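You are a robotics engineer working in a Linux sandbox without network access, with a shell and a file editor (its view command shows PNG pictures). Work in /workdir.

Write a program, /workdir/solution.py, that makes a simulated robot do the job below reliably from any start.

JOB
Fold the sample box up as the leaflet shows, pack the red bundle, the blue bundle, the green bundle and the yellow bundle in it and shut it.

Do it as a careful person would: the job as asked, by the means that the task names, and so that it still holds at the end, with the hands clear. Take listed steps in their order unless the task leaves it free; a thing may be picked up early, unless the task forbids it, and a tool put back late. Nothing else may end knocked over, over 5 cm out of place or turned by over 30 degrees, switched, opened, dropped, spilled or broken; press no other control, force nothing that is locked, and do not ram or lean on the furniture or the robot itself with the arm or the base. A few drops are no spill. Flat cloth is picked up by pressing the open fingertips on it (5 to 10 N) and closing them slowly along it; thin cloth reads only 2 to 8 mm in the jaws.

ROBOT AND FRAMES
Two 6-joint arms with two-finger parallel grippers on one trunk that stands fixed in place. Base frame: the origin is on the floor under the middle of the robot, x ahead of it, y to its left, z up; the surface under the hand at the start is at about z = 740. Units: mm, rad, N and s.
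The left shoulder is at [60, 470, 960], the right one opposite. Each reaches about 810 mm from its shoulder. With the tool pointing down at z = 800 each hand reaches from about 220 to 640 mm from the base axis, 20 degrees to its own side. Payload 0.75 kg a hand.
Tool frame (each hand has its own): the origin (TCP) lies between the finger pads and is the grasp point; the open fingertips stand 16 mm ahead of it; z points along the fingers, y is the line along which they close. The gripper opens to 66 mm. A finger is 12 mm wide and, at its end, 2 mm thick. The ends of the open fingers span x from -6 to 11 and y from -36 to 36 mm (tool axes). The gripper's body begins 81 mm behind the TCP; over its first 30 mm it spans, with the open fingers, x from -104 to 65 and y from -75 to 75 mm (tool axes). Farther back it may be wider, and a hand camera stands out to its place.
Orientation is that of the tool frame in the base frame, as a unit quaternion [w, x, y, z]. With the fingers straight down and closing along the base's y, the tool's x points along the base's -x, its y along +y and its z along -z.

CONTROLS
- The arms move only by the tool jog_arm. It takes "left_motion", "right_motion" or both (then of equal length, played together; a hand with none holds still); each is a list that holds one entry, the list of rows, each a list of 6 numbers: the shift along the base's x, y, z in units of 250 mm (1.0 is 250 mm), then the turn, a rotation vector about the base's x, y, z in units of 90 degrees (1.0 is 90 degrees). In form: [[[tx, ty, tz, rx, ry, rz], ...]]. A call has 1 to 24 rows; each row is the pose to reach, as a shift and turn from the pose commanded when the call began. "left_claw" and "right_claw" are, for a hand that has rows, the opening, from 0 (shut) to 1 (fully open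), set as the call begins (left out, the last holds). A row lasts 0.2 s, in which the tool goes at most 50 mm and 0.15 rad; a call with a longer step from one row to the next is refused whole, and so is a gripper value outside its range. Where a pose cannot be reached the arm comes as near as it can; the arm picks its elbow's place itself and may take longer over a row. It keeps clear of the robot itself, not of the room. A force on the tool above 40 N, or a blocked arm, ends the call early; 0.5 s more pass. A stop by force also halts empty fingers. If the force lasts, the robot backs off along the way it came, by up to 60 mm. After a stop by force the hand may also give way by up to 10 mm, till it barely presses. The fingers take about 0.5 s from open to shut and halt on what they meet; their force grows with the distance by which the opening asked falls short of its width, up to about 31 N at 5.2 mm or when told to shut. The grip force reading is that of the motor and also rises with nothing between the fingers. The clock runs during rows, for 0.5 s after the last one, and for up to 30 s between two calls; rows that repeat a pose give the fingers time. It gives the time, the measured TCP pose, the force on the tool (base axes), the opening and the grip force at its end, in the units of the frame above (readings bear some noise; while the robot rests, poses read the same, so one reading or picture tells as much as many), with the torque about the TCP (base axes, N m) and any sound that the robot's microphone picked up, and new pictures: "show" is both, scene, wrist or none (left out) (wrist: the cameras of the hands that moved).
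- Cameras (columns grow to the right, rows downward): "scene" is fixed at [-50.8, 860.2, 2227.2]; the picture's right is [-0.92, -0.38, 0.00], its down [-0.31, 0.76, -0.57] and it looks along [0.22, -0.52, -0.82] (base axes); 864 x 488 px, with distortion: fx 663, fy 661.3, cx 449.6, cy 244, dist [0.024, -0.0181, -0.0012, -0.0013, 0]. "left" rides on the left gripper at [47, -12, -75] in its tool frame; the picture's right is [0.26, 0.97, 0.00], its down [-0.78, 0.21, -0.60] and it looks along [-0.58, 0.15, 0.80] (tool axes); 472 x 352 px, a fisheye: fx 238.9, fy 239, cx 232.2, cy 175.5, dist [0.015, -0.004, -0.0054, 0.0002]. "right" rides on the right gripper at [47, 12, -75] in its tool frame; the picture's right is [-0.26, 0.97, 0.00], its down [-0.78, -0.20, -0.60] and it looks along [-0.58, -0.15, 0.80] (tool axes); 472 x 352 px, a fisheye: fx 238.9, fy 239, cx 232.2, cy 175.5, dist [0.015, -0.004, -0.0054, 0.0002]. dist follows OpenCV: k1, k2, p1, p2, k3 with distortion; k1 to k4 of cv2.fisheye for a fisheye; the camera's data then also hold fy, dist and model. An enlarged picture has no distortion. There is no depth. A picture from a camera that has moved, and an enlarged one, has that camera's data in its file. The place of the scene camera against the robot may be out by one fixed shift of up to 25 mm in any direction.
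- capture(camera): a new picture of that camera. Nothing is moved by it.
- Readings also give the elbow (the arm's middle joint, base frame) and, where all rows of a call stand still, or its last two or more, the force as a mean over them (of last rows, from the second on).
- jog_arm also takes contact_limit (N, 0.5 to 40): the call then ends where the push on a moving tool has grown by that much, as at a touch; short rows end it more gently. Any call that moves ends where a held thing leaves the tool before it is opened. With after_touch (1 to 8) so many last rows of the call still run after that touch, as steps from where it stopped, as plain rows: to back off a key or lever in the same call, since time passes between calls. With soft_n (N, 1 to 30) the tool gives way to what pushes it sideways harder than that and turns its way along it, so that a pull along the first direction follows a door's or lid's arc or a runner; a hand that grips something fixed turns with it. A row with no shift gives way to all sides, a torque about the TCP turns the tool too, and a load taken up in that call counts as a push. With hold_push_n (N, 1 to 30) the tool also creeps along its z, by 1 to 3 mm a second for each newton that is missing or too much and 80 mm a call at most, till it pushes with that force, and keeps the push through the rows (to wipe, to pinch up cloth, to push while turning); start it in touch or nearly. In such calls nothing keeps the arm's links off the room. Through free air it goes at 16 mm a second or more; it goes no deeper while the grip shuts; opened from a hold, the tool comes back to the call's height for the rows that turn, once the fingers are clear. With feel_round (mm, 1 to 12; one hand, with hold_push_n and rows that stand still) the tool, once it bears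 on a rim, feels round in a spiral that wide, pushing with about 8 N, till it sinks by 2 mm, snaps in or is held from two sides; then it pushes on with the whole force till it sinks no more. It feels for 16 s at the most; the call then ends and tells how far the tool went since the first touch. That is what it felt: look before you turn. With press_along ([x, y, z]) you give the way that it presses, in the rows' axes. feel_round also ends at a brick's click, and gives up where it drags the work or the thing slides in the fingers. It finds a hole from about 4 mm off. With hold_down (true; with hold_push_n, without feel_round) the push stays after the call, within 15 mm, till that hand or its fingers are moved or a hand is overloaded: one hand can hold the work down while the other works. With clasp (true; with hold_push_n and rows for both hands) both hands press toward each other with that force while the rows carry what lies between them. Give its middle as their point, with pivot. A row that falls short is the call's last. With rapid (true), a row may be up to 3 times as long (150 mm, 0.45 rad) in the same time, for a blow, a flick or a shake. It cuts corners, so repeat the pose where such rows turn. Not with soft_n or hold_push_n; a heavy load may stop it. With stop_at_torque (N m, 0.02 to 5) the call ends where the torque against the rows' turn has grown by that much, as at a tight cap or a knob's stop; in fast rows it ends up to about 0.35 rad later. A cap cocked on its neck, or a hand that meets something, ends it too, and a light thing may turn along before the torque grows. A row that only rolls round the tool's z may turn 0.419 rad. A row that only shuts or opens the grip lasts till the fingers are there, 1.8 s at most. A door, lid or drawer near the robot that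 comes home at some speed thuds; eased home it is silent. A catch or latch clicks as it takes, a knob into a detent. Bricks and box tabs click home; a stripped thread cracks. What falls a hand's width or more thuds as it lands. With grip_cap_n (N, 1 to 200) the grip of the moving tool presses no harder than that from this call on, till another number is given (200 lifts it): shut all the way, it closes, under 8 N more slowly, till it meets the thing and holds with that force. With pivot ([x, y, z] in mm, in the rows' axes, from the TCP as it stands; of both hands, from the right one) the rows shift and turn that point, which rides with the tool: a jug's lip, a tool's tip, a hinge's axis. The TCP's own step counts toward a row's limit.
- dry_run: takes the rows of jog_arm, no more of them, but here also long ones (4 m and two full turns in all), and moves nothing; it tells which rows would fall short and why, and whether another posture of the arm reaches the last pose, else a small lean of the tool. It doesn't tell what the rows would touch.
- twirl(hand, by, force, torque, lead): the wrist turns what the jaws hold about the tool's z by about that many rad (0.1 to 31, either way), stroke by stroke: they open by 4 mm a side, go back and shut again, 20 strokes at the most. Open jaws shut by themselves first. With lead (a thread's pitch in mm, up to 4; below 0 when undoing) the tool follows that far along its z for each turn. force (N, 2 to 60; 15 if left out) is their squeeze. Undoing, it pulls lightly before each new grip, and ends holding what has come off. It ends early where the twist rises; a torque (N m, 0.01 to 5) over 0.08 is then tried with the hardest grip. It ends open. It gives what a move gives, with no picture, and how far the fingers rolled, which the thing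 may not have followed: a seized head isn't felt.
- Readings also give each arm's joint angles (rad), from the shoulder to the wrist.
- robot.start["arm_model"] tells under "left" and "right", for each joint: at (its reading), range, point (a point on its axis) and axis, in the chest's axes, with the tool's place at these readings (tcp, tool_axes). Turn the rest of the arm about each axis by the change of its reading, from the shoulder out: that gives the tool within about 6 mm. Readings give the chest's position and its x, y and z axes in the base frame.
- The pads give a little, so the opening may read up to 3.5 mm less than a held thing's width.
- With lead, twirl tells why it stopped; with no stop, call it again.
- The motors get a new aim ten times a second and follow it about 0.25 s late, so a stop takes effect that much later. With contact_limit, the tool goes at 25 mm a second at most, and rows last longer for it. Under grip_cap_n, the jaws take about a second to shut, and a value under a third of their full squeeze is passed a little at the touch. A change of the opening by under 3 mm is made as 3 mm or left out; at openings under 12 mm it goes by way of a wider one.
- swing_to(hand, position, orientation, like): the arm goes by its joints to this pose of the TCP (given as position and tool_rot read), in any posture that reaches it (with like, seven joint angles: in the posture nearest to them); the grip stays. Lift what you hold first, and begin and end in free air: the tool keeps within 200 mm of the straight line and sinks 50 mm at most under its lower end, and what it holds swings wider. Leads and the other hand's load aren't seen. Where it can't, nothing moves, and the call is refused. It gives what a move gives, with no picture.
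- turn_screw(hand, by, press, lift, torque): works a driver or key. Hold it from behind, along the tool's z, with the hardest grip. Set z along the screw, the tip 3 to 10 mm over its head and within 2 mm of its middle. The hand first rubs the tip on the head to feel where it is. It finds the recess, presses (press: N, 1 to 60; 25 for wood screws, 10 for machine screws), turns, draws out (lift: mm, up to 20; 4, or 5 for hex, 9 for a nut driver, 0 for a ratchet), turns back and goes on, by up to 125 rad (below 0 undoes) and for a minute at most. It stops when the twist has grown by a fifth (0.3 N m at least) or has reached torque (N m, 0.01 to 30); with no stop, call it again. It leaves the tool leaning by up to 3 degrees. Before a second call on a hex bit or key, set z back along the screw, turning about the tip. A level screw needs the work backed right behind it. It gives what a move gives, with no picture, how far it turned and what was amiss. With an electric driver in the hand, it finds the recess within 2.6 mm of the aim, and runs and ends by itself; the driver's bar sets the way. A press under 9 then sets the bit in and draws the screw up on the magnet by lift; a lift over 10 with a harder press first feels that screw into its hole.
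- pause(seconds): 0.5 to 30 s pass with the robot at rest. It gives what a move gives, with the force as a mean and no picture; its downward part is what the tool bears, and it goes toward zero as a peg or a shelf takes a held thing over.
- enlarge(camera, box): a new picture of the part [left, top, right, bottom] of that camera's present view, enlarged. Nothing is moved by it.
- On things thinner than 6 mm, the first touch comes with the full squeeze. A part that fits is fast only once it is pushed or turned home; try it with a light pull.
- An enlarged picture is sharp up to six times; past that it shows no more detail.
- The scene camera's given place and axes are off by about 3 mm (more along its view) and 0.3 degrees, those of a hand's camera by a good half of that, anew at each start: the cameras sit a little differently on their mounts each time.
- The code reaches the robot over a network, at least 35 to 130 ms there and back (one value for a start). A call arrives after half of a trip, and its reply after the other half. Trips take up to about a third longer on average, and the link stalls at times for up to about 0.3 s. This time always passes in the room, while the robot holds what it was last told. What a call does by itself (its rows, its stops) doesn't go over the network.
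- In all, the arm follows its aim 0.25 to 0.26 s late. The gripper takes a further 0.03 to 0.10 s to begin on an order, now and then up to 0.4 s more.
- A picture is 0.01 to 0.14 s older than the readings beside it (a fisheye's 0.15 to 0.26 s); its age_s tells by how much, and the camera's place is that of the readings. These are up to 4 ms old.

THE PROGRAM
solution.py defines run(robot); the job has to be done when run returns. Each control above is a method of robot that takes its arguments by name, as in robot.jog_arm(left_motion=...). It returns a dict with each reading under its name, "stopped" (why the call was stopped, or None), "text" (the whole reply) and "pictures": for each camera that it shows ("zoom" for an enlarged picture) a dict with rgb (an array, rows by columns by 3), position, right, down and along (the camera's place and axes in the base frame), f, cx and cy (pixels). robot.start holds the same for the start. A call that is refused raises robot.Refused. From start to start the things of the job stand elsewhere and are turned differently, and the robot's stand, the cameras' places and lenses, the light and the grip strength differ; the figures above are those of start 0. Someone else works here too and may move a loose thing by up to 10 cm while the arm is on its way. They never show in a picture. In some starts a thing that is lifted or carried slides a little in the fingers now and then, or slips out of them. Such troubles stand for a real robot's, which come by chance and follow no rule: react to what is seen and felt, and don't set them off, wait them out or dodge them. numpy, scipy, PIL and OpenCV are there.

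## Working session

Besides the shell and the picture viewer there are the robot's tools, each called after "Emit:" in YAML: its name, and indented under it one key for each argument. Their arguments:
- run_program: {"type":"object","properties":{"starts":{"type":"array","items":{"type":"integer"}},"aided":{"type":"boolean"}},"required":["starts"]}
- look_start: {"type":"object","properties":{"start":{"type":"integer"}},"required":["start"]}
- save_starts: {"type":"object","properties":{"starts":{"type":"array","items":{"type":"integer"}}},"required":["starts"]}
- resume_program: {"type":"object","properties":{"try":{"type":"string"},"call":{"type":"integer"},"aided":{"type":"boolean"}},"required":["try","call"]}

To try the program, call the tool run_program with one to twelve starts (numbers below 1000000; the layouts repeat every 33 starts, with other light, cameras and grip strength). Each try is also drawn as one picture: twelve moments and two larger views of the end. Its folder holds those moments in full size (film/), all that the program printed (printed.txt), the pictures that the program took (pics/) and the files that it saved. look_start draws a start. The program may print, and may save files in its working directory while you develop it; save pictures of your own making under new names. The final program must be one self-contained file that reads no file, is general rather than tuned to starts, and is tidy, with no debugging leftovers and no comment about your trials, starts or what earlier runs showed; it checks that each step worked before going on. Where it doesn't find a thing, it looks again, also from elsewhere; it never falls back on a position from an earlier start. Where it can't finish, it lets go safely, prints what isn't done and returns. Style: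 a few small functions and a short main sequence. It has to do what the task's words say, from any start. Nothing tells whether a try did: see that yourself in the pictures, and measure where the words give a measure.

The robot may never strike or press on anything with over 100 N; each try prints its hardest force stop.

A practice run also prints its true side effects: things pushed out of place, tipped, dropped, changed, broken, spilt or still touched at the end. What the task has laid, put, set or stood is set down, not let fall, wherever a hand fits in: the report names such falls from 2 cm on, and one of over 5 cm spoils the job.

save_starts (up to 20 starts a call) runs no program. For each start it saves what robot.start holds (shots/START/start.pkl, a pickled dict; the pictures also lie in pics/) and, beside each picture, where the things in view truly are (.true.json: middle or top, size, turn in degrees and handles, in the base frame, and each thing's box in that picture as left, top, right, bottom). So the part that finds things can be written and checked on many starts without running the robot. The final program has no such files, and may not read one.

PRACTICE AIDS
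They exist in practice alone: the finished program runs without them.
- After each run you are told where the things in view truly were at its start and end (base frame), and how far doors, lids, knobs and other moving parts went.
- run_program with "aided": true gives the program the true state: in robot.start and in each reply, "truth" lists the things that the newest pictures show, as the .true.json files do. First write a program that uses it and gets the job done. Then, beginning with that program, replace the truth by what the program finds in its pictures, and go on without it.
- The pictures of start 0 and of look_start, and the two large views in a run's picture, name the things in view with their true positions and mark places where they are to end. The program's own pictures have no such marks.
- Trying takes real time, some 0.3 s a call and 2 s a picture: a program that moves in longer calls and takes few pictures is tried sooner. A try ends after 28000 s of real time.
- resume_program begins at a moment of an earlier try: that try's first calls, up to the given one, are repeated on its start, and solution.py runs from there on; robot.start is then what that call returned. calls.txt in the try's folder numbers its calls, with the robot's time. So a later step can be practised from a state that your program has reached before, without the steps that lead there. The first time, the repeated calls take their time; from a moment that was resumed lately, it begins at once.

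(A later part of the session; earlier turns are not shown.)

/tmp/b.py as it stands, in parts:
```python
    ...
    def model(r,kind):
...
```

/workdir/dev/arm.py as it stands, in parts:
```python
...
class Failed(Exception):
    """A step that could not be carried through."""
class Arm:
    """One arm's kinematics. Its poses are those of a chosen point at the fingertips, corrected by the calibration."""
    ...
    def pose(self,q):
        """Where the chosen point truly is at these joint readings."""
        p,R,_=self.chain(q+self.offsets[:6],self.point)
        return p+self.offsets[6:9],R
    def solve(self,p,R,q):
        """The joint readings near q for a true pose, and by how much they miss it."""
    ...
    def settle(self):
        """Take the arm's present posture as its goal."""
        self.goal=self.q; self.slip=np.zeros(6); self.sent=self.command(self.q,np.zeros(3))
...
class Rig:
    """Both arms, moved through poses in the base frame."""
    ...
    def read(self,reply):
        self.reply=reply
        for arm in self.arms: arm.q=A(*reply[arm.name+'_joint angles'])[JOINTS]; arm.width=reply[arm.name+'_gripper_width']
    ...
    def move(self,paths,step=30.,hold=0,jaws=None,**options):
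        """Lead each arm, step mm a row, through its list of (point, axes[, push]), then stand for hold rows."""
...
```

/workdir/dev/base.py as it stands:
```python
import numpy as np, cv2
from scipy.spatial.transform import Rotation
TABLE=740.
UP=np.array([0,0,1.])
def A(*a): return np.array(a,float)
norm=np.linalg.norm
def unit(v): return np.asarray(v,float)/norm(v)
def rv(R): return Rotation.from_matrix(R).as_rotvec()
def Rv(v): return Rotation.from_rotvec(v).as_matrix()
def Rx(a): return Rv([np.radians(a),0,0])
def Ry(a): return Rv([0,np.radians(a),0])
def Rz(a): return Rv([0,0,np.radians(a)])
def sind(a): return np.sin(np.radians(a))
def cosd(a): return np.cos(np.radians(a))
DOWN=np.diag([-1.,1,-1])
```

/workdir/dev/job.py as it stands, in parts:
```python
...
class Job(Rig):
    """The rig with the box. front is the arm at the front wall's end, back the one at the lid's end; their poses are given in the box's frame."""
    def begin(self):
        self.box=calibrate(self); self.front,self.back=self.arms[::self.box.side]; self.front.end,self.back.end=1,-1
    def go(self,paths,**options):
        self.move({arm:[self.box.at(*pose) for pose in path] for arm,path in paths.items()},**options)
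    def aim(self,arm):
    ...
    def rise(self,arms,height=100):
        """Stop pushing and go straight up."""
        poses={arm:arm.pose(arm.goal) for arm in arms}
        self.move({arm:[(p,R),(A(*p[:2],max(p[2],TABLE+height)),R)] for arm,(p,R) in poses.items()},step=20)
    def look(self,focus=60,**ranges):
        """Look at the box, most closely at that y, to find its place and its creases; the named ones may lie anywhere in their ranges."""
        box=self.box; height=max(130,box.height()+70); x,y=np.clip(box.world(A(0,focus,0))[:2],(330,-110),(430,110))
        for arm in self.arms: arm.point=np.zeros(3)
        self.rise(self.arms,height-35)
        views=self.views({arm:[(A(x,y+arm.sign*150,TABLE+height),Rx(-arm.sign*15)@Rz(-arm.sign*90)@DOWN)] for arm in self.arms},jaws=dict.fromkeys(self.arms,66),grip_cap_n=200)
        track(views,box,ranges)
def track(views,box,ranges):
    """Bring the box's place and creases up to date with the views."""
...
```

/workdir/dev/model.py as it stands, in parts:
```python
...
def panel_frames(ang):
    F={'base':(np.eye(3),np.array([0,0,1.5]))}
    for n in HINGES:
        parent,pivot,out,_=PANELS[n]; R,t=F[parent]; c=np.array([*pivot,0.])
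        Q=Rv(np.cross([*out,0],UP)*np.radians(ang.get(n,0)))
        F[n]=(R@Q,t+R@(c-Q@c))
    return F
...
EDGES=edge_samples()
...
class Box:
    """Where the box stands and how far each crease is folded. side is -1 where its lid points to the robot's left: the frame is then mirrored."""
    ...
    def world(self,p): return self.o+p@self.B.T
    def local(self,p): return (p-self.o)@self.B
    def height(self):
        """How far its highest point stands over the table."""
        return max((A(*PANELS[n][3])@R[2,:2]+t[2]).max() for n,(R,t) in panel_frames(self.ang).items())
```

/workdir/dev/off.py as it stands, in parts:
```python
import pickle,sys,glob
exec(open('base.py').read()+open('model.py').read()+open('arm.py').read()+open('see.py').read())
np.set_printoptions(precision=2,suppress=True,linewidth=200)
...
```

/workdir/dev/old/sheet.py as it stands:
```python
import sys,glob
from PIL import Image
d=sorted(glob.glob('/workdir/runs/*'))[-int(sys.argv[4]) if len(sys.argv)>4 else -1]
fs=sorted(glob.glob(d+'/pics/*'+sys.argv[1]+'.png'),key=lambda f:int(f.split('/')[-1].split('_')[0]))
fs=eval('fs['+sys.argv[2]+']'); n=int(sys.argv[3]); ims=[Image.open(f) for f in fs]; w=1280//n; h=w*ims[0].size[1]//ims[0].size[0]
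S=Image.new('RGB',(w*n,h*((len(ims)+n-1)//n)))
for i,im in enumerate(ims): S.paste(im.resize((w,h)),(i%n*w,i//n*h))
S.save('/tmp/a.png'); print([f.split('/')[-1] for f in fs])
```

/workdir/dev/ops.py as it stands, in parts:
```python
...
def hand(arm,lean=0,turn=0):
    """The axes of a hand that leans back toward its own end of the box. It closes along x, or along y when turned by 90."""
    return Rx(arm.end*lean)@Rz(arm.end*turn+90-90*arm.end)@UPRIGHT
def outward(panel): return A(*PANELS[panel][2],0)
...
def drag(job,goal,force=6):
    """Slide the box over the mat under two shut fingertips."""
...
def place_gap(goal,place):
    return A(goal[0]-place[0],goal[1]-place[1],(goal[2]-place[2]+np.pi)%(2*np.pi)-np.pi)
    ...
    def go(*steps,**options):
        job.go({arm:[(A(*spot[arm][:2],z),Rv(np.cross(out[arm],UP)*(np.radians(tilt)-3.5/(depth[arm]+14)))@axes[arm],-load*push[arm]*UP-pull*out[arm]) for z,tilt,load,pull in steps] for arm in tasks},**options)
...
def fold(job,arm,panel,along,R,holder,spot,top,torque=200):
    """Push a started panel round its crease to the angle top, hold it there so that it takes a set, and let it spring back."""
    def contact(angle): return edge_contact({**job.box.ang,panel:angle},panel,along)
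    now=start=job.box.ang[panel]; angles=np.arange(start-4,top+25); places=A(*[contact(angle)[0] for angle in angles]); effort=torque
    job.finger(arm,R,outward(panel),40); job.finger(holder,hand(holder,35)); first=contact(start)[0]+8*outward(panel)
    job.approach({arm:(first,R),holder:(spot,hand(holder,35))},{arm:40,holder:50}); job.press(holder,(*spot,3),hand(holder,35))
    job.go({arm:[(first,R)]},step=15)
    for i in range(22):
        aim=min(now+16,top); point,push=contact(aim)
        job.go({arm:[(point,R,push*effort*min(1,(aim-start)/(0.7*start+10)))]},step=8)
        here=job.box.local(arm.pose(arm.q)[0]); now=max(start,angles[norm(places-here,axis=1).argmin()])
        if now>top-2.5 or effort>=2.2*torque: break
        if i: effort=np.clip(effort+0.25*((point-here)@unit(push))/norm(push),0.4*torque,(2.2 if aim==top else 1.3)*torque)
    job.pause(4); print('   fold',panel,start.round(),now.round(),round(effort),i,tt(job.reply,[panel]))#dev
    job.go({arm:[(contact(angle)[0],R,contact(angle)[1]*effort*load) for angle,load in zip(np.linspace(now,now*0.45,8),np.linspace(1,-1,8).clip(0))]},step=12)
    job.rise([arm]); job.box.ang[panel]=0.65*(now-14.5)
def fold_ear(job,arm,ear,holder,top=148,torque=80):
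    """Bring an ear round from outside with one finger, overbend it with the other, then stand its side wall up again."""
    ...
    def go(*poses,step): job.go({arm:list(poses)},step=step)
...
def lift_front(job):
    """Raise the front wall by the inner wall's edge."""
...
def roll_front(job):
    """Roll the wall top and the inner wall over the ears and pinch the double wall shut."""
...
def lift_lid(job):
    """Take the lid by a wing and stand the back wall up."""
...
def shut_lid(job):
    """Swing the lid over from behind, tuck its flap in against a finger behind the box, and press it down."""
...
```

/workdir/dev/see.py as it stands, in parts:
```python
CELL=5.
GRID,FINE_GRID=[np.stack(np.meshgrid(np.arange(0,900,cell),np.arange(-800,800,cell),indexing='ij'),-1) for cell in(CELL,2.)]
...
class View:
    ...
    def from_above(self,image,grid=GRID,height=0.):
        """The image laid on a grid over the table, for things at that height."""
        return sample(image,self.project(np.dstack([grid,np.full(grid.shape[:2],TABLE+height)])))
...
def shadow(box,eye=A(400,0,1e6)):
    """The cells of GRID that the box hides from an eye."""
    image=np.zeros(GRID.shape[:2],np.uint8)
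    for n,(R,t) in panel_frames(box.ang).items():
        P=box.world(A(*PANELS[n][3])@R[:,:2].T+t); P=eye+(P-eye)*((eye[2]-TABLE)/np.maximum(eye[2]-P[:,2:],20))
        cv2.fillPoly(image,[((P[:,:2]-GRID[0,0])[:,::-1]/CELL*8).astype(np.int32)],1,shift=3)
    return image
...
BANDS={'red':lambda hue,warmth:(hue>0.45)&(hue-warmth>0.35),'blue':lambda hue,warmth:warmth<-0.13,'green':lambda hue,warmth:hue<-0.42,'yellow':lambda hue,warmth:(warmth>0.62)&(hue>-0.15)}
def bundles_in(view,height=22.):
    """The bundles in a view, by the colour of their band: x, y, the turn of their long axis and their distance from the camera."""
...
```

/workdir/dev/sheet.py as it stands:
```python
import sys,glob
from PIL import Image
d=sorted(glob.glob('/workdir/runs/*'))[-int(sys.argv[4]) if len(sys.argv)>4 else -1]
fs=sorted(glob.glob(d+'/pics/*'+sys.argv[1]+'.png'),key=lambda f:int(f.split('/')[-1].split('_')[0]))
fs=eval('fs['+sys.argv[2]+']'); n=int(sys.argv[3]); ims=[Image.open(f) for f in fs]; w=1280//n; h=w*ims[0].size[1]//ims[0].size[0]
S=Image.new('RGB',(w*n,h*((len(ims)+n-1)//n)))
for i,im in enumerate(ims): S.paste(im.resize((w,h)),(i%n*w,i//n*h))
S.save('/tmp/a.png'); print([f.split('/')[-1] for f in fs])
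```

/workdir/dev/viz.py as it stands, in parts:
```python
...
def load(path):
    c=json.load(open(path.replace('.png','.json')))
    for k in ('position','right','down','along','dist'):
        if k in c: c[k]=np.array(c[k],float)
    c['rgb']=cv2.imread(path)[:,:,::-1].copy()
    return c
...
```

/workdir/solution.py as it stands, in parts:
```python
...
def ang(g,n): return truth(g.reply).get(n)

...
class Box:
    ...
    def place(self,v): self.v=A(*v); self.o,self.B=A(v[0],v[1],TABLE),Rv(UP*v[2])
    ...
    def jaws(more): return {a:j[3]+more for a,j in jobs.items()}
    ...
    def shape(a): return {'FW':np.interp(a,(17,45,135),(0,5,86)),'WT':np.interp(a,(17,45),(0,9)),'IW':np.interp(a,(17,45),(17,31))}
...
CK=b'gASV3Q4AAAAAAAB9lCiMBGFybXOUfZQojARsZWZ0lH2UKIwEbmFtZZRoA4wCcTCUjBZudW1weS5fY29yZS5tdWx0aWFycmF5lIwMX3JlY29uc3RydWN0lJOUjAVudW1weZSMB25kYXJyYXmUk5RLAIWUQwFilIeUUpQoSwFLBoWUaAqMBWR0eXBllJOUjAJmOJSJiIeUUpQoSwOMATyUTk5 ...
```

```bash
cd /workdir/dev; cat > pack.py <<'P'
LOOKOUTS=[(300,400,230),(470,350,190),(330,520,190),(540,450,170),(400,200,190),(560,280,170)]
SLOTS_IN_BOX=[(41,-33),(-41,-33),(41,35),(-41,35)]
def bearing(arm,xy): return np.degrees(np.arctan2(*(xy-arm.shoulder)[::-1]))
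def reaching(arm,xy,z,twist=0):
    """A pose that points down, leaning only as far as the reach demands, twisted from the line to the shoulder."""
    way=A(*(xy-arm.shoulder),0); lean=np.arcsin(np.clip((norm(way)-565+max(z-80,0)/4)/216,0,0.7))
    return A(*xy,TABLE+z),Rv(lean*np.cross(unit(way),UP))@Rz(bearing(arm,xy)+twist)@DOWN
def twist_for(arm,xy,axis):
    """The twist that sets the jaws across that axis and keeps the hand's bulk away from the leaflet."""
    twist=(axis-bearing(arm,xy)+90)%180-90; x,y,_=A(*xy,0)+Rz(bearing(arm,xy)+twist)@[120,0,0]
    return np.clip(twist-np.copysign(180,twist),-165,165) if x>640 and abs(y)<330 else twist
def route(job,arm,xy,z,twist=0):
    """A way to that place that passes over the box."""
    arm.point=A(2.5,0,0); here=arm.pose(arm.goal)[0]; rim=job.box.rim(); path=[]
    for u in np.linspace(0,1,9):
        x,y,height,turn=A(*here[:2],here[2]-TABLE,arm.sign*np.degrees(arm.goal[5]))*(1-u)+A(*xy,z,twist)*u
        over=(rim[:,2]-TABLE+30-1.5*np.maximum(norm(rim[:,:2]-[x,y],axis=1)-90,0)).max()
        path.append(reaching(arm,A(x,y),max(height,over,50),turn))
    return path
def note(job,views):
    """Record where these views show free mat and bundles; of two sightings the nearer counts."""
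    found={}
    for view in views:
        job.mat|=view.from_above(view.mat)>0.9
        for colour,seen in bundles_in(view).items():
            if seen[3]<min(650,found.get(colour,[np.inf])[-1]) and job.mat[norm(GRID-seen[:2],axis=2)<150].mean()>0.05: found[colour]=seen
    job.bundles.update(found)
    print('   seen',bt(job.reply,found))#dev
    return found
def survey(job,colours):
    """Look over both ends of the mat, from more places while one of these bundles is missing."""
    views=[]
    for x,y,z in LOOKOUTS:
        views+=job.views({arm:route(job,arm,A(x,arm.sign*y),z) for arm in job.arms},jaws=dict.fromkeys(job.arms,66))
        if len(views)>2 and set(colours)<=set(note(job,views)): return
    raise Failed('a bundle was not found')
def hover(job,colour):
    """Bring the nearer hand over a bundle, until its own camera confirms the bundle's place."""
    for _ in range(6):
        *xy,axis,_=job.bundles[colour]; xy=A(*xy); arm,idle=sorted(job.arms,key=lambda arm:norm(xy-arm.shoulder))
        far=norm(xy-arm.shoulder)>600; back=70*far*unit(xy-arm.shoulder); twist=0 if far else twist_for(arm,xy,axis)
        views=job.views({arm:route(job,arm,xy-back,100,twist),idle:route(job,idle,A(300,idle.sign*400),200)},jaws=dict.fromkeys(job.arms,66))
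        seen=note(job,views[:1]).get(colour)
        if seen is None: survey(job,[colour])
        elif norm(seen[:2]-xy)<15 and(far or abs(sind(seen[2]-axis))<0.25): return arm,seen[:2],seen[2]
    raise Failed(f'the {colour} bundle was not found')
def free_spot(job,arm,colour):
    """The nearest place on the mat, in easy reach, that is clear of the other bundles and of the box's work."""
    distance=norm(GRID-arm.shoulder,axis=2); free=~widened(~job.mat,40)&~job.reserved&(distance>220)&(distance<545)&(GRID[...,0]>270)
    for other in job.bundles.keys()-{colour}: free&=norm(GRID-job.bundles[other][:2],axis=2)>110
    if not free.any(): raise Failed(f'there is no room for the {colour} bundle')
    return GRID[free][norm(GRID[free]-job.bundles[colour][:2],axis=1).argmin()]
def take(job,colour):
    """Grip a bundle across its band and lift it; one that lies too far out is first drawn nearer under the fingertips."""
    arm,xy,axis=hover(job,colour)
    if norm(xy-arm.shoulder)>600:
        goal=free_spot(job,arm,colour); push=A(*2.5*unit(goal-xy),-5); job.move({arm:[reaching(arm,xy,45)]},jaws={arm:20},step=20)
        job.move({arm:[reaching(arm,xy,24),(*reaching(arm,xy,24),-5*UP)]+[(*reaching(arm,p,24),push) for p in np.linspace(xy,goal,5)]},step=10)
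        job.rise([arm]); job.bundles[colour][:2]=goal; arm,xy,axis=hover(job,colour)
    twist=twist_for(arm,xy,axis); job.move({arm:[reaching(arm,xy,z,twist) for z in(45,6)]},step=20)
    job.move({arm:[reaching(arm,xy,6,twist)]},jaws={arm:0},grip_cap_n=18,hold=6); print('   grip',arm.width)#dev
    if not 18<arm.width<52: raise Failed(f'the {colour} bundle was missed')
    job.rise([arm],50)
    return arm
def set_down(job,arm,colour,xy,axis,floor=0):
    """Carry the held bundle to a place, allow for how it sits in the jaws, and set it down."""
    twist=twist_for(arm,xy,axis); view,=job.views({arm:route(job,arm,xy,50,twist)}); tip,R=arm.pose(arm.q)
    if arm.width<15: raise Failed(f'the {colour} bundle slipped out')
    seen=bundles_in(view,tip[2]-TABLE+17).get(colour); print('   held',seen if seen is None else (A(*seen[:2],tip[2])-tip)@R,arm.width)#dev
    shift=0 if seen is None else np.clip((seen[:2]-tip[:2])@R[:2,0],-25,25)*R[:2,0]; top=max(tip[2]-TABLE,50)
    job.move({arm:[reaching(arm,xy-shift,z,twist) for z in(top,floor+25,floor+6)]},step=12,hold=1)
    job.move({arm:[reaching(arm,xy-shift,floor+6,twist)]},jaws={arm:arm.width+11},hold=2); job.rise([arm],top)
    job.bundles[colour]=A(*xy,axis,0)
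P
cat >> see.py <<'P'
def widened(cells,by):
    """The cells of GRID within that distance of the given ones."""
    return cv2.distanceTransform((~cells).astype(np.uint8),cv2.DIST_L2,5)*CELL<=by
P
python3 - <<'P'
s=open('model.py').read()
i=s.index('    def height(self)')
s=s[:i]+'''    def rim(self):
        """Points along the card's edges, in the base frame."""
        frames=panel_frames(self.ang)
        return self.world(np.vstack([EDGES[EDGES[:,0]==k,1:3]@frames[n][0][:,:2].T+frames[n][1] for k,n in enumerate(NAMES)]))
    def height(self): return self.rim()[:,2].max()-TABLE
'''
open('model.py','w').write(s)
s=open('job.py').read()
s=s.replace("self.front.end,self.back.end=1,-1\n","self.front.end,self.back.end=1,-1\n        self.bundles={}; self.mat=self.reserved=np.zeros(GRID.shape[:2],bool); self.views_of_box=[]\n")
s=s.replace("self.mat=self.reserved=np.zeros(GRID.shape[:2],bool)","self.mat,self.reserved=np.zeros((2,*GRID.shape[:2]),bool)")
s=s.replace("        track(views,box,ranges)\n","""        before=(box.place,dict(box.ang)); keep=[(v.arm.name,v.pic,v.eye,v.axes,v.arm.cast) for v in views]#dev
        track(views,box,ranges); self.views_of_box=views
        looked(self,keep,before,ranges)#dev
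    def let_go(self):
        \"\"\"Open both hands where they are and lift them clear.\"\"\"
        for arm in self.arms: arm.settle()
        self.move({arm:[arm.pose(arm.q)] for arm in self.arms},jaws={arm:max(arm.width+12,30) for arm in self.arms},hold=2); self.rise(self.arms)
""")
open('job.py','w').write(s)
P
cat > main.py <<'P'
STATIONS={'far side':(375,50),'tray':(400,50),'lid':(395,150),'packing':(388,8)}
def station(job,name):
    x,y=STATIONS[name]; return A(x,job.box.side*y,np.pi*(job.box.side>0))
def achieve(job,what,done,action,at=None,tries=3,focus=60,**ranges):
    """Do an action, with the box at a station, and look at the result, until it is done."""
    for attempt in range(tries):
        if done(): return
        if at: move_box(job,at)
        print(NCALL[0],what,attempt)#dev
        try: action(attempt)
        except Failed as why: print(f'{what}: {why}'); job.let_go()
        job.look(focus,**ranges)
    if not done(): raise Failed(what)
def move_box(job,name):
    goal=station(job,name)
    achieve(job,f'moving the box to the {name} station',lambda:norm(place_gap(goal,job.box.place)*[1,0.6,200])<12,lambda _:drag(job,goal),tries=5)
def clear_bundles(job):
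    """Find the bundles and set aside those that lie where the blank has to go."""
    survey(job,BANDS); first=job.box.place
    places=[first+u*place_gap(station(job,'far side'),first) for u in(.35,.7,1)]+[station(job,'tray'),station(job,'packing')]
    job.reserved=widened(np.any([shadow(Box(place)) for place in places],0),68)
    for colour in sorted(BANDS,key=lambda colour:-abs(job.bundles[colour][1])):
        def clear(): return not job.reserved[norm(GRID-job.bundles[colour][:2],axis=2)<CELL].all()
        def park(_):
            arm=take(job,colour); set_down(job,arm,colour,free_spot(job,arm,colour),0); hover(job,colour)
        achieve(job,f'setting the {colour} bundle aside',clear,park)
    job.look()
def start_creases(job):
    """Raise the outer panels' edges off the mat, so that a fingertip gets behind them."""
    for at,near,far in(('far side',('LS',-65,0),('LW',265,0)),('tray',('RS',-55,0),('RW',245,0)),('tray',('IW',0,90),('FL',0,90))):
        def left(): return {arm:task for arm,task in((job.front,near),(job.back,far)) if job.box.ang[task[0]]<9}
        achieve(job,'starting the creases',lambda:not left(),lambda _:crimp(job,left(),42-2*(near[2]>0)),at,**{near[0]:(0,36),far[0]:(0,36)})
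def fold_sides(job):
    for side,arm,holder in(('L',job.front,job.back),('R',job.back,job.front)):
        name=side+'S'; spot=(-35*outward(name)[0],0)
        achieve(job,'folding the sides up',lambda:job.box.ang[name]>87,lambda again:fold(job,arm,name,0,hand(arm,35),holder,spot,156+5*again),'tray',focus=0,**{name:(5,115),side+'F':(-60,20),side+'B':(-60,20)})
def fold_ears(job):
    for ear in('LF','RF','LB','RB'):
        arm,holder=(job.front,job.back)[::1 if ear[1]=='F' else -1]
        achieve(job,'folding the ears in',lambda:job.box.ang[ear]>72,lambda _:fold_ear(job,arm,ear,holder),'tray',focus=0,**{ear:(-50,105)})
def close_front(job):
    achieve(job,'raising the front wall',lambda:job.box.ang['FW']>30,lambda _:lift_front(job),'tray',focus=-30,FW=(0,70),IW=(5,45))
    achieve(job,'rolling the front wall over',lambda:job.box.ang['FW']>80,lambda _:roll_front(job),'tray',focus=-30,FW=(20,92))
    clicks=job.clicks; achieve(job,'locking the front wall',lambda:job.clicks>=clicks+2,lambda _:lock_front(job),'tray',focus=-30)
def fold_lid_edges(job):
    arm,holder=job.back,job.front
    for wing in('LW','RW'):
        spot=(-35*outward(wing)[0],225)
        achieve(job,'folding the wings in',lambda:job.box.ang[wing]>89,lambda again:fold(job,arm,wing,240,hand(arm,35),holder,spot,160+4*again),'lid',focus=230,**{wing:(5,120)})
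    achieve(job,'folding the flap in',lambda:job.box.ang['FL']>55,lambda again:fold(job,arm,'FL',0,hand(arm,0,90),holder,(0,175),106+6*again),'lid',focus=230,FL=(5,100))
def raise_back(job):
    achieve(job,'raising the back wall',lambda:job.box.ang['BW']>22,lambda _:lift_lid(job),'packing',BW=(0,70),LD=(-10,25))
def packed(job):
    """The places in the box's frame of the bundles that the last look showed inside it."""
    seen={colour:job.box.local(A(*place[:2],TABLE))[:2] for colour,place in note(job,job.views_of_box).items()}
    return {colour:xy for colour,xy in seen.items() if np.abs(xy).max()<80}
def pack(job):
    job.reserved=widened(shadow(job.box)>0,75)
    for colour in BANDS:
        def pack_one(_):
            taken=packed(job).values(); arm=take(job,colour)
            free=[job.box.world(A(*slot,0))[:2] for slot in SLOTS_IN_BOX if all(norm(xy-slot)>35 for xy in taken)]
            if not free: raise Failed('there is no room left in the box')
            slot=min(free,key=lambda xy:arm.sign*-xy[1]-0.2*xy[0]); set_down(job,arm,colour,slot,np.degrees(job.box.place[2]),3)
        achieve(job,f'packing the {colour} bundle',lambda:colour in packed(job),pack_one,tries=4,focus=0)
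def shut(job):
    achieve(job,'shutting the lid',lambda:job.box.ang['BW']+job.box.ang['LD']>172,lambda _:shut_lid(job),tries=1,focus=0)
STEPS=[Job.begin,clear_bundles,start_creases,fold_sides,fold_ears,close_front,fold_lid_edges,raise_back,pack,shut]
P
cat > dbg.py <<'P'
import builtins, pickle, base64, time, zlib
np.set_printoptions(precision=1, suppress=True, linewidth=200)
def print(*a,**k):
    with open('out.txt','a') as f: builtins.print(*a,file=f)
SHORT={'right side':'RS','left side':'LS','right front ear':'RF','left front ear':'LF','right back ear':'RB','left back ear':'LB','front wall':'FW','wall top':'WT','inner wall':'IW','back wall':'BW','lid':'LD','right lid wing':'RW','left lid wing':'LW','lid flap':'FL'}
JOB=[None]
def truth(r):
    T={}; flip=hasattr(JOB[0],'box') and JOB[0].box.side<0
    for t in r.get('truth',[]):
        if t['name']=='sample box': T['box']=(t['centre'],t['yaw'],t['tilt'])
        n=SHORT.get(t['name'][11:])
        if n: T[{'L':'R','R':'L'}[n[0]]+n[1] if flip and n[0] in 'LR' and n!='LD' else n]=t['now']
    return T
def tt(r,names=HINGES):
    T=truth(r); return ' '.join(f'{k}={T[k]:.0f}' for k in names if k in T)+(' %.0f,%.0f,%.0f y%.0f t%.0f'%(*T['box'][0],T['box'][1]%360,T['box'][2]) if 'box' in T else '')
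def bt(r,found):
    B=[t for t in r.get('truth',[]) if t['name']=='bundle']; s=''
    for c,f in found.items():
        s+=' %s %.0f,%.0f,%.0f'%(c[0],f[0],f[1],f[2]%180)
        if B:
            t=min(B,key=lambda t:norm(t['centre'][:2]-f[:2])); s+='(%.0f,%.0f,%.0f)'%(*(f[:2]-t['centre'][:2]),(f[2]-t['yaw'])%180-90)
    return s
NCALL=[0]; LOG=[]; VERB=[0]; LOOKS=[]; TRUST=[1]
def state(g):
    d={k:v for k,v in vars(g).items() if k not in('robot','reply','views_of_box','arms','front','back','box')}
    return zlib.compress(pickle.dumps(dict(d=d,arms=[vars(a) for a in g.arms],box=vars(g.box) if hasattr(g,'box') else None,n=NCALL[0])))
def restore(robot):
    S=pickle.loads(zlib.decompress(base64.b64decode(CK))); g=Job.__new__(Job); vars(g).update(S['d']); g.robot=robot; g.arms=[]
    for v in S['arms']: a=Arm.__new__(Arm); vars(a).update(v); g.arms.append(a)
    g.box=Box.__new__(Box); vars(g.box).update(S['box']); g.front,g.back=g.arms[::g.box.side]; g.read(robot.start); NCALL[0]=S['n']; JOB[0]=g
    return g
PARTS=[((-25,25),(-75,75),(-115,-90)),((40,62),(-35,35),(-108,-88)),((-117,-45),(-21,21),(-152,-112)),((-30,30),(-40,40),(-215,-115)),((-12,15),(-45,45),(-90,-45))]
PTS=np.array([[x,y,z] for b in PARTS for x in np.linspace(*b[0],4) for y in np.linspace(*b[1],7) for z in np.linspace(*b[2],4)])
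def clearance(g):
    F=[]
    for a in g.arms:
        p,R=a.pose(a.q); F.append((p-R@a.point,R))
    best=1e9
    for (p,R),(q,Q) in(F,F[::-1]):
        X=(PTS@R.T+p-q)@Q
        for b in PARTS:
            b=np.array(b); best=min(best,norm(X-np.clip(X,b[:,0],b[:,1]),axis=1).min())
    return best
_call=Rig.call
def _c(self,name,**k):
    if NCALL[0] and hasattr(self,'box'): LOG[-1][3]=state(self)
    r=_call(self,name,**k); NCALL[0]+=1; s=''
    if hasattr(self,'box') and name=='jog_arm':
        for a in self.arms:
            if a.name+'_motion' in k:
                p=a.pose(a.q)[0]; B=self.box.B
                s+='%s %.1f,%.1f,%.1f e %.1f,%.1f,%.1f F %.0f,%.0f,%.0f w%.0f  '%(a.name[0],*self.box.local(p),*((p-a.pose(a.goal)[0])@B),*(A(*r[a.name+'_contact_force'])@B),a.width)
        if clearance(self)<5: print('   CLOSE',NCALL[0],round(clearance(self)))
    LOG.append([name,{a:b for a,b in r.items() if a not in('pictures','text')},NCALL[0],None,s,truth(r)])
    snd=[l for l in r.get('text','').split('\n') if l.startswith('heard')]
    if snd: print('   SOUND',NCALL[0],snd)
    return r
Rig.call=_c
def looked(job,keep,before,ranges):
    box=job.box; T=truth(job.reply); s='   look %d %.0f,%.0f,%.1f'%(NCALL[0],*box.place[:2],np.degrees(box.place[2])%360)
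    LOOKS.append(dict(n=NCALL[0],views=[(n,{**p,'rgb':cv2.imencode('.png',p['rgb'])[1]},e,ax,c) for n,p,e,ax,c in keep],before=before,ranges=ranges,side=box.side,truth=T,after=(box.place,dict(box.ang))))
    if 'box' in T: s+=' d(%.1f,%.1f,%.1f)'%(*(box.place[:2]-T['box'][0][:2]),(np.degrees(box.place[2])-T['box'][1]+180)%360-180)+(' TILT %d'%T['box'][2] if T['box'][2]>1 else '')
    for n in HINGES:
        if n in ranges or abs(T.get(n,box.ang[n])-box.ang[n])>6: s+=' %s=%.0f'%(n,box.ang[n])+('/%.0f'%T[n] if n in T else '')
        if TRUST[0]==0 and n in T: box.ang[n]=T[n]
    print(s)
FIRST=[0]; LAST=[99]
def run(robot):
    t0=time.time()
    if FIRST[0]: job=restore(robot); LOG.append([0,0,NCALL[0],None,'',{}])
    else: job=JOB[0]=Job(robot)
    try:
        if FIRST[0]: job.look()
        for i,step in list(enumerate(STEPS))[FIRST[0]:LAST[0]]:
            print('==',i,step.__name__,'call',NCALL[0],'t',round(job.reply['t'])); step(job)
        print('DONE',tt(job.reply))
    except Failed as e: print('FAILED',e,tt(job.reply))
    finally:
        if hasattr(job,'box'): LOG[-1][3]=state(job)
        pickle.dump(LOG,open('log.pkl','wb')); pickle.dump(LOOKS,open('looks.pkl','wb')); print('wall',round(time.time()-t0),'calls',NCALL[0],'t',round(job.reply['t']))
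P
cat > mk.sh <<'P'
#!/bin/bash
# usage: mk.sh 'settings' [RUN:CALL]
cd /workdir/dev; cat base.py model.py arm.py see.py job.py ops.py pack.py main.py dbg.py > ../solution.py; echo "$1" >> ../solution.py
[ -n "$2" ] && python3 - "$2" >> ../solution.py <<'Q'
import base64,sys,pickle,glob
r,n=sys.argv[1].split(':'); b=[l[3] for l in pickle.load(open(glob.glob('../runs/%s*'%r)[0]+'/log.pkl','rb')) if l[2]==int(n)][0]
print('CK=%r'%base64.b64encode(b))
Q
python3 -m py_compile ../solution.py; python3 -m pyflakes ../solution.py 2>/dev/null
P
cat > lg.py <<'P'
import sys,glob,pickle
d=glob.glob('/workdir/runs/%s*'%sys.argv[1])[0]; names=sys.argv[4].split(',') if len(sys.argv)>4 else []
for name,r,n,_,s,T in pickle.load(open(d+'/log.pkl','rb')):
    if int(sys.argv[2])<=n<=int(sys.argv[3]): print(n,s or name,'|',' '.join('%s=%.0f'%(k,T[k]) for k in names if k in T),'%.0f,%.0f,%.0f y%.0f t%.0f'%(*T['box'][0],T['box'][1]%360,T['box'][2]) if 'box' in T else '')
P
./mk.sh 'TRUST[0]=0'
cat > fake.py <<'P'
# kinematic dry check of the whole sequence: no pictures, perfect robot
import sys,pickle,os
os.chdir('/tmp'); open('out.txt','w').close()
src=open('/workdir/solution.py').read(); exec(src)
S=pickle.load(open('/workdir/shots/%s/start.pkl'%(sys.argv[1] if len(sys.argv)>1 else 22),'rb'))
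class Fake:
    start=S
    class Refused(Exception): pass
job=JOB[0]=Job(Fake); side=int(sys.argv[2]) if len(sys.argv)>2 else 1
WORST=[]
def play(self,commands,jaws,**o):
    for a in commands:
        a.q=a.goal; a.sent=commands[a][-1]
        if a in jaws: a.width=45 if jaws[a]==0 and o.get('grip_cap_n')==18 else min(jaws[a],66)
    NCALL[0]+=1; c=clearance(self)
    if c<8: print('CLOSE',round(c),sys._getframe(3).f_code.co_name,sys._getframe(2).f_lineno)
Rig.play=play; Rig.pause=lambda s,t:None
def views(self,paths,**o): self.move(paths,**o); return []
Rig.views=views
job.box=Box((466,52*side,3.18 if side>0 else -0.04),side); job.front,job.back=job.arms[::side]; job.front.end,job.back.end=1,-1
for a in job.arms: a.q=a.goal=a.solve(A(350,a.sign*200,1000),DOWN,a.q)[0]
track=lambda *a:None; looked=lambda *a:None
_crimp=crimp
def crimp(job,tasks,roll):
    _crimp(job,tasks,roll)
    for t in tasks.values(): job.box.ang[t[0]]=15
_lock=lock_front
def lock_front(job): _lock(job); job.clicks+=2
job.look()
for step in STEPS[2:8]: step(job); print(step.__name__,'ok')
job.bundles={}
for a in job.arms:
    for x,y,z in LOOKOUTS: job.move({a:route(job,a,A(x,a.sign*y),z)})
    for xy,ax in(((690,148),0),((265,312),30),((549,257),10),((435,564),100),((600,420),90)):
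        xy=A(xy[0],xy[1]*a.sign); tw=twist_for(a,xy,ax) if xy[0]<650 else 0
        job.move({a:route(job,a,xy,100 if xy[0]<650 else 50,tw)+[reaching(a,xy,6 if xy[0]<650 else 24,tw)]}); job.rise([a],50)
        for slot in SLOTS_IN_BOX:
            p=job.box.world(A(*slot,0))[:2]; tw=twist_for(a,p,0); job.move({a:route(job,a,p,50,tw)+[reaching(a,p,9,tw)]}); job.rise([a],80)
    job.move({a:route(job,a,A(300,a.sign*400),200)})
job.look(0); shut(job)
P
python3 fake.py; grep -v '^[0-9]' /tmp/out.txt | cut -c1-150;  python3 fake.py 28 -1; grep -c ok /tmp/out.txt
```

```text
start_creases ok
1Traceback (most recent call last):
  File "/workdir/dev/fake.py", line 30, in <module>
    for step in STEPS[2:8]: step(job); print(step.__name__,'ok')
                            ~~~~^^^^^
  File "<string>", line 655, in fold_sides
  File "<string>", line 629, in achieve
  File "<string>", line 655, in <lambda>
  File "<string>", line 457, in fold
AttributeError: 'int' object has no attribute 'round'
Traceback (most recent call last):
  File "/workdir/dev/fake.py", line 30, in <module>
    for step in STEPS[2:8]: step(job); print(step.__name__,'ok')
                            ~~~~^^^^^
  File "<string>", line 655, in fold_sides
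  File "<string>", line 629, in achieve
  File "<string>", line 655, in <lambda>
  File "<string>", line 457, in fold
AttributeError: 'int' object has no attribute 'round'
```

```bash
cd /workdir/dev; sed -i "s/start.round(),now.round()/round(start),round(now)/" ops.py; ./mk.sh 'TRUST[0]=0'; python3 fake.py; grep -v '^[0-9]' /tmp/out.txt | cut -c1-150;  python3 fake.py 28 -1; grep -c ok /tmp/out.txt; wc ../solution.py
```

```text
start_creases ok
   fold LS 15 156 200 8 
   fold RS 15 156 200 8 
fold_sides ok
fold_ears ok
   pinch 24 
   pinch 24 
   pinch 0 
close_front ok
   fold LW 15 159 200 8 
   fold RW 15 159 200 8 
   fold FL 15 106 200 5 
fold_lid_edges ok
raise_back ok
   caged 
   tucked 
6
  768  3437 55202 ../solution.py
```

Emit:
run_program:
  starts: [22,0]
  aided: true

```text
start 22: the program ran to its end; ended at 295 s after 99 calls; force stops 0; side effects: none; picture: runs/058_start22/film.png
truly, at the start (base frame, mm): sample box middle [466.0, 52.0, 741.0], turned -178.0 degrees; bundle middle [358.0, 374.0, 752.0], turned 55.0 degrees; sample box inside top [466.0, 51.0, 743.0], turned -178.0 degrees; bundle middle [468.0, 373.0, 752.0], turned -111.0 degrees; bundle middle [384.0, -366.0, 752.0], turned 105.0 degrees; bundle middle [566.0, -363.0, 752.0], turned 108.0 degrees; sample box right lid wing middle [365.0, -183.0, 741.0], turned to 0.0 degrees (shut 90.0, open 0.0); sample box right back ear middle [350.0, -68.0, 741.0], turned to 0.0 degrees (shut 90.0, open 0.0); sample box right front ear middle [340.0, 165.0, 741.0], turned to -0.0 degrees (shut 90.0, open 0.0); sample box inner wall middle [458.0, 224.0, 741.0], turned to 0.0 degrees (shut 90.0, open 0.0); sample box wall top middle [460.0, 196.0, 741.0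], turned to -0.0 degrees (shut 90.0, open 0.0); sample box front wall middle [461.0, 169.0, 741.0], turned to -0.0 degrees (shut 90.0, open 0.0); sample box lid middle [476.0, -175.0, 741.0], turned to 0.0 degrees (shut 90.0, open 0.0); sample box back wall middle [471.0, -64.0, 741.0], turned to -0.0 degrees (shut 90.0, open 0.0); sample box right side middle [345.0, 47.0, 741.0], turned to 0.0 degrees (shut 90.0, open 0.0); sample box lid flap middle [480.0, -281.0, 741.0], turned to 0.0 degrees (shut 90.0, open 0.0)
truly, at the end (base frame, mm): sample box middle [466.0, 52.0, 741.0], turned -178.0 degrees; bundle middle [358.0, 374.0, 752.0], turned 55.0 degrees; sample box inside top [466.0, 51.0, 743.0], turned -178.0 degrees; bundle middle [468.0, 373.0, 752.0], turned -111.0 degrees; bundle middle [384.0, -366.0, 752.0], turned 105.0 degrees; bundle middle [566.0, -363.0, 752.0], turned 108.0 degrees; sample box front wall middle [461.0, 169.0, 741.0], turned to -0.0 degrees (shut 90.0, open 0.0); sample box lid middle [476.0, -175.0, 741.0], turned to 0.0 degrees (shut 90.0, open 0.0); sample box wall top middle [460.0, 196.0, 741.0], turned to -0.0 degrees (shut 90.0, open 0.0); sample box right lid wing middle [365.0, -183.0, 741.0], turned to 0.0 degrees (shut 90.0, open 0.0); sample box inner wall middle [458.0, 224.0, 741.0], turned to 0.0 degrees (shut 90.0, open 0.0); sample box right front ear middle [340.0, 165.0, 741.0], turned to -0.0 degrees (shut 90.0, open 0.0); sample box back wall middle [471.0, -64.0, 741.0], turned to -0.0 degrees (shut 90.0, open 0.0); sample box right back ear middle [350.0, -68.0, 741.0], turned to 0.0 degrees (shut 90.0, open 0.0); sample box right side middle [345.0, 47.0, 741.0], turned to 0.0 degrees (shut 90.0, open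 0.0); sample box lid flap middle [480.0, -281.0, 741.0], turned to 0.0 degrees (shut 90.0, open 0.0)
truly, parts that move: sample box right lid wing turns from 90 (shut) to 0 (open) degrees: 0 at the start, 0 to 0 on the way, 0 at the end; sample box right back ear turns from 90 (shut) to 0 (open) degrees: 0 at the start, 0 to 0 on the way, 0 at the end; sample box right front ear turns from 90 (shut) to 0 (open) degrees: -0 at the start, -0 to -0 on the way, -0 at the end; sample box inner wall turns from 90 (shut) to 0 (open) degrees: 0 at the start, 0 to 0 on the way, 0 at the end; sample box wall top turns from 90 (shut) to 0 (open) degrees: -0 at the start, -0 to -0 on the way, -0 at the end; sample box front wall turns from 90 (shut) to 0 (open) degrees: -0 at the start, -0 to -0 on the way, -0 at the end; sample box lid turns from 90 (shut) to 0 (open) degrees: 0 at the start, 0 to 0 on the way, 0 at the end; sample box back wall turns from 90 (shut) to 0 (open) degrees: -0 at the start, -0 to -0 on the way, -0 at the end

start 0: the program ran to its end; ended at 58 s after 16 calls; force stops 0; side effects: none; picture: runs/058_start0/film.png
truly, at the start (base frame, mm): sample box middle [393.0, -12.0, 741.0], turned -179.0 degrees; bundle middle [324.0, 312.0, 752.0], turned -68.0 degrees; sample box inside top [393.0, -14.0, 743.0], turned -179.0 degrees; bundle middle [404.0, 286.0, 752.0], turned 99.0 degrees; bundle middle [435.0, -564.0, 752.0], turned 33.0 degrees; bundle middle [312.0, -465.0, 752.0], turned -85.0 degrees; sample box right side middle [271.0, -15.0, 741.0], turned to 0.0 degrees (shut 90.0, open 0.0); sample box right front ear middle [269.0, 102.0, 741.0], turned to -0.0 degrees (shut 90.0, open 0.0); sample box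 right back ear middle [274.0, -131.0, 741.0], turned to 0.0 degrees (shut 90.0, open 0.0); sample box right lid wing middle [287.0, -246.0, 741.0], turned to 0.0 degrees (shut 90.0, open 0.0); sample box back wall middle [395.0, -129.0, 741.0], turned to -0.0 degrees (shut 90.0, open 0.0); sample box front wall middle [390.0, 104.0, 741.0], turned to -0.0 degrees (shut 90.0, open 0.0); sample box lid middle [398.0, -240.0, 741.0], turned to 0.0 degrees (shut 90.0, open 0.0); sample box wall top middle [389.0, 132.0, 741.0], turned to -0.0 degrees (shut 90.0, open 0.0); sample box inner wall middle [388.0, 159.0, 741.0], turned to 0.0 degrees (shut 90.0, open 0.0); sample box lid flap middle [401.0, -346.0, 741.0], turned to 0.0 degrees (shut 90.0, open 0.0)
truly, at the end (base frame, mm): sample box middle [393.0, -12.0, 741.0], turned -179.0 degrees; bundle middle [324.0, 312.0, 752.0], turned -68.0 degrees; sample box inside top [393.0, -14.0, 743.0], turned -179.0 degrees; bundle middle [404.0, 286.0, 752.0], turned 99.0 degrees; bundle middle [435.0, -564.0, 752.0], turned 33.0 degrees; bundle middle [312.0, -465.0, 752.0], turned -85.0 degrees; sample box left lid wing middle [509.0, -240.0, 741.0], turned to 0.0 degrees (shut 90.0, open 0.0); sample box left back ear middle [516.0, -125.0, 741.0], turned to 0.0 degrees (shut 90.0, open 0.0); sample box lid middle [398.0, -240.0, 741.0], turned to 0.0 degrees (shut 90.0, open 0.0); sample box lid flap middle [401.0, -346.0, 741.0], turned to 0.0 degrees (shut 90.0, open 0.0); carton middle [780.0, 280.0, 795.0], turned -94.0 degrees; sample box left front ear middle [511.0, 108.0, 741.0], turned to -0.0 degrees (shut 90.0, open 0.0); leaflet middle [723.0, -91.0, 873.0], turned -102.0 degrees; sample box inner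 wall middle [388.0, 159.0, 741.0], turned to 0.0 degrees (shut 90.0, open 0.0); sample box back wall middle [395.0, -129.0, 741.0], turned to -0.0 degrees (shut 90.0, open 0.0); sample box wall top middle [389.0, 132.0, 741.0], turned to -0.0 degrees (shut 90.0, open 0.0)
truly, parts that move: sample box right side turns from 90 (shut) to 0 (open) degrees: 0 at the start, 0 to 0 on the way, 0 at the end; sample box right front ear turns from 90 (shut) to 0 (open) degrees: -0 at the start, -0 to -0 on the way, -0 at the end; sample box right back ear turns from 90 (shut) to 0 (open) degrees: 0 at the start, 0 to 0 on the way, 0 at the end; sample box right lid wing turns from 90 (shut) to 0 (open) degrees: 0 at the start, 0 to 0 on the way, 0 at the end; sample box back wall turns from 90 (shut) to 0 (open) degrees: -0 at the start, -0 to -0 on the way, -0 at the end; sample box front wall turns from 90 (shut) to 0 (open) degrees: -0 at the start, -0 to -0 on the way, -0 at the end; sample box lid turns from 90 (shut) to 0 (open) degrees: 0 at the start, 0 to 0 on the way, 0 at the end; sample box wall top turns from 90 (shut) to 0 (open) degrees: -0 at the start, -0 to -0 on the way, -0 at the end
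```

```bash
cd /workdir; for d in runs/058*; do echo $d; head -30 $d/out.txt | cut -c1-330; done; cd dev; python3 sheet.py '' 14:26 4 2
```

```text
runs/058_start0
== 0 begin call 0 t 0
cal 14 [np.int64(243), np.int64(151), np.int64(183), np.int64(173), np.int64(180), np.int64(128), np.int64(139), np.int64(113), np.int64(143), np.int64(184), np.int64(179), np.int64(111), np.int64(163), np.int64(120)] 3.6 [396.6 -11.7] 181.4 [array([ -5.,   2.,   3.,  -4., -13., -30.,   0.,  -3.,  -1.,  -4.,   1.,   3.]), array(
== 1 clear_bundles call 9 t 31
   seen  r 326,316,23(2,4,1)
   seen  r 326,316,23(2,4,1) b 403,296,10(-1,10,1)
   seen  r 326,316,23(2,4,1) b 403,296,10(-1,10,1)
   seen  r 326,316,23(2,4,1) b 403,296,10(-1,10,1)
   seen  r 326,316,23(2,4,1) b 403,296,10(-1,10,1)
FAILED a bundle was not found WT=-0 IW=0 BW=-0 LD=0 FL=0 LF=-0 LB=0 LW=0 393,-12,741 y181 t0
wall 38 calls 16 t 58
runs/058_start22
== 0 begin call 0 t 0
cal 14 [np.int64(227), np.int64(211), np.int64(209), np.int64(196), np.int64(191), np.int64(133), np.int64(146), np.int64(114), np.int64(149), np.int64(143), np.int64(194), np.int64(161), np.int64(168), np.int64(147)] 2.8 [467.   49.9] 181.6 [array([ 23.,  -2.,  12., -47., -50.,   2.,  -2.,  -1.,  -0.,   1.,  -0.,  -2.]), array(
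== 1 clear_bundles call 9 t 30
   seen  r 360,371,144(2,-3,-1) b 471,368,157(3,-5,-2) y 562,-364,17(-4,-1,-1)
   seen  r 361,374,146(3,-0,1) b 471,368,157(3,-5,-2) y 562,-364,17(-4,-1,-1) g 383,-371,12(-1,-5,-3)
13 setting the green bundle aside 0
   seen  y 562,-363,22(-4,-0,4)
   seen  r 360,371,144(2,-3,-1) b 471,368,157(3,-5,-2) y 562,-365,17(-4,-2,-1)
   seen  r 361,374,145(3,-0,-0) b 471,368,157(3,-5,-2) y 562,-365,17(-4,-2,-1) g 383,-371,13(-1,-5,-2)
   seen  y 562,-363,22(-4,-0,4)
   seen  r 360,371,144(2,-3,-1) b 470,368,157(2,-5,-2) y 562,-365,18(-4,-2,0)
   seen  r 361,374,145(3,-0,0) b 470,368,157(2,-5,-2) y 562,-365,18(-4,-2,0) g 383,-371,12(-1,-5,-3)
   seen  y 562,-363,23(-4,0,5)
   seen  r 361,371,144(3,-3,-1) b 471,368,157(3,-5,-2) y 562,-364,17(-4,-1,-1)
   seen  r 361,374,145(3,-0,0) b 471,368,157(3,-5,-2) y 562,-364,17(-4,-1,-1) g 383,-371,13(-1,-5,-2)
   seen  y 561,-363,23(-5,-0,5)
   seen  r 360,371,143(2,-3,-2) b 471,368,157(3,-5,-2) y 562,-364,18(-4,-1,-0)
   seen  r 362,374,146(4,-0,1) b 471,368,157(3,-5,-2) y 562,-364,18(-4,-1,-0) g 383,-371,13(-1,-5,-2)
   seen  y 562,-363,23(-4,0,5)
   seen  r 360,371,143(2,-3,-2) b 471,368,157(3,-5,-2) y 562,-365,18(-4,-2,0)
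   seen  r 362,374,146(4,-0,1) b 471,368,157(3,-5,-2) y 562,-365,18(-4,-2,0) g 383,-371,13(-1,-5,-2)
   seen  y 562,-363,23(-4,0,5)
   seen  r 360,371,144(2,-3,-1) b 471,368,158(3,-5,-1) y 562,-365,16(-4,-2,-2)
   seen  r 362,374,146(4,-0,1) b 471,368,158(3,-5,-1) y 562,-365,16(-4,-2,-2) g 383,-370,12(-1,-4,-3)
setting the green bundle aside: the green bundle was not found
   look 41 467,50,181.6 d(0.8,-1.9,-0.4)
41 setting the green bundle aside 1
   seen  y 561,-363,23(-5,0,5)
   seen  r 360,371,143(2,-3,-2) b 470,368,157(2,-5,-2) y 562,-364,18(-4,-1,-0)
   seen  r 361,374,145(3,-0,-0) b 470,368,157(2,-5,-2) y 562,-364,18(-4,-1,-0) g 382,-371,12(-2,-5,-3)
['011_left.png', '013_left.png', '013_right.png', '016_right.png', '016_left.png', '017_left.png', '017_right.png', '019_right.png', '019_left.png', '020_left.png', '020_right.png', '022_right.png']
```

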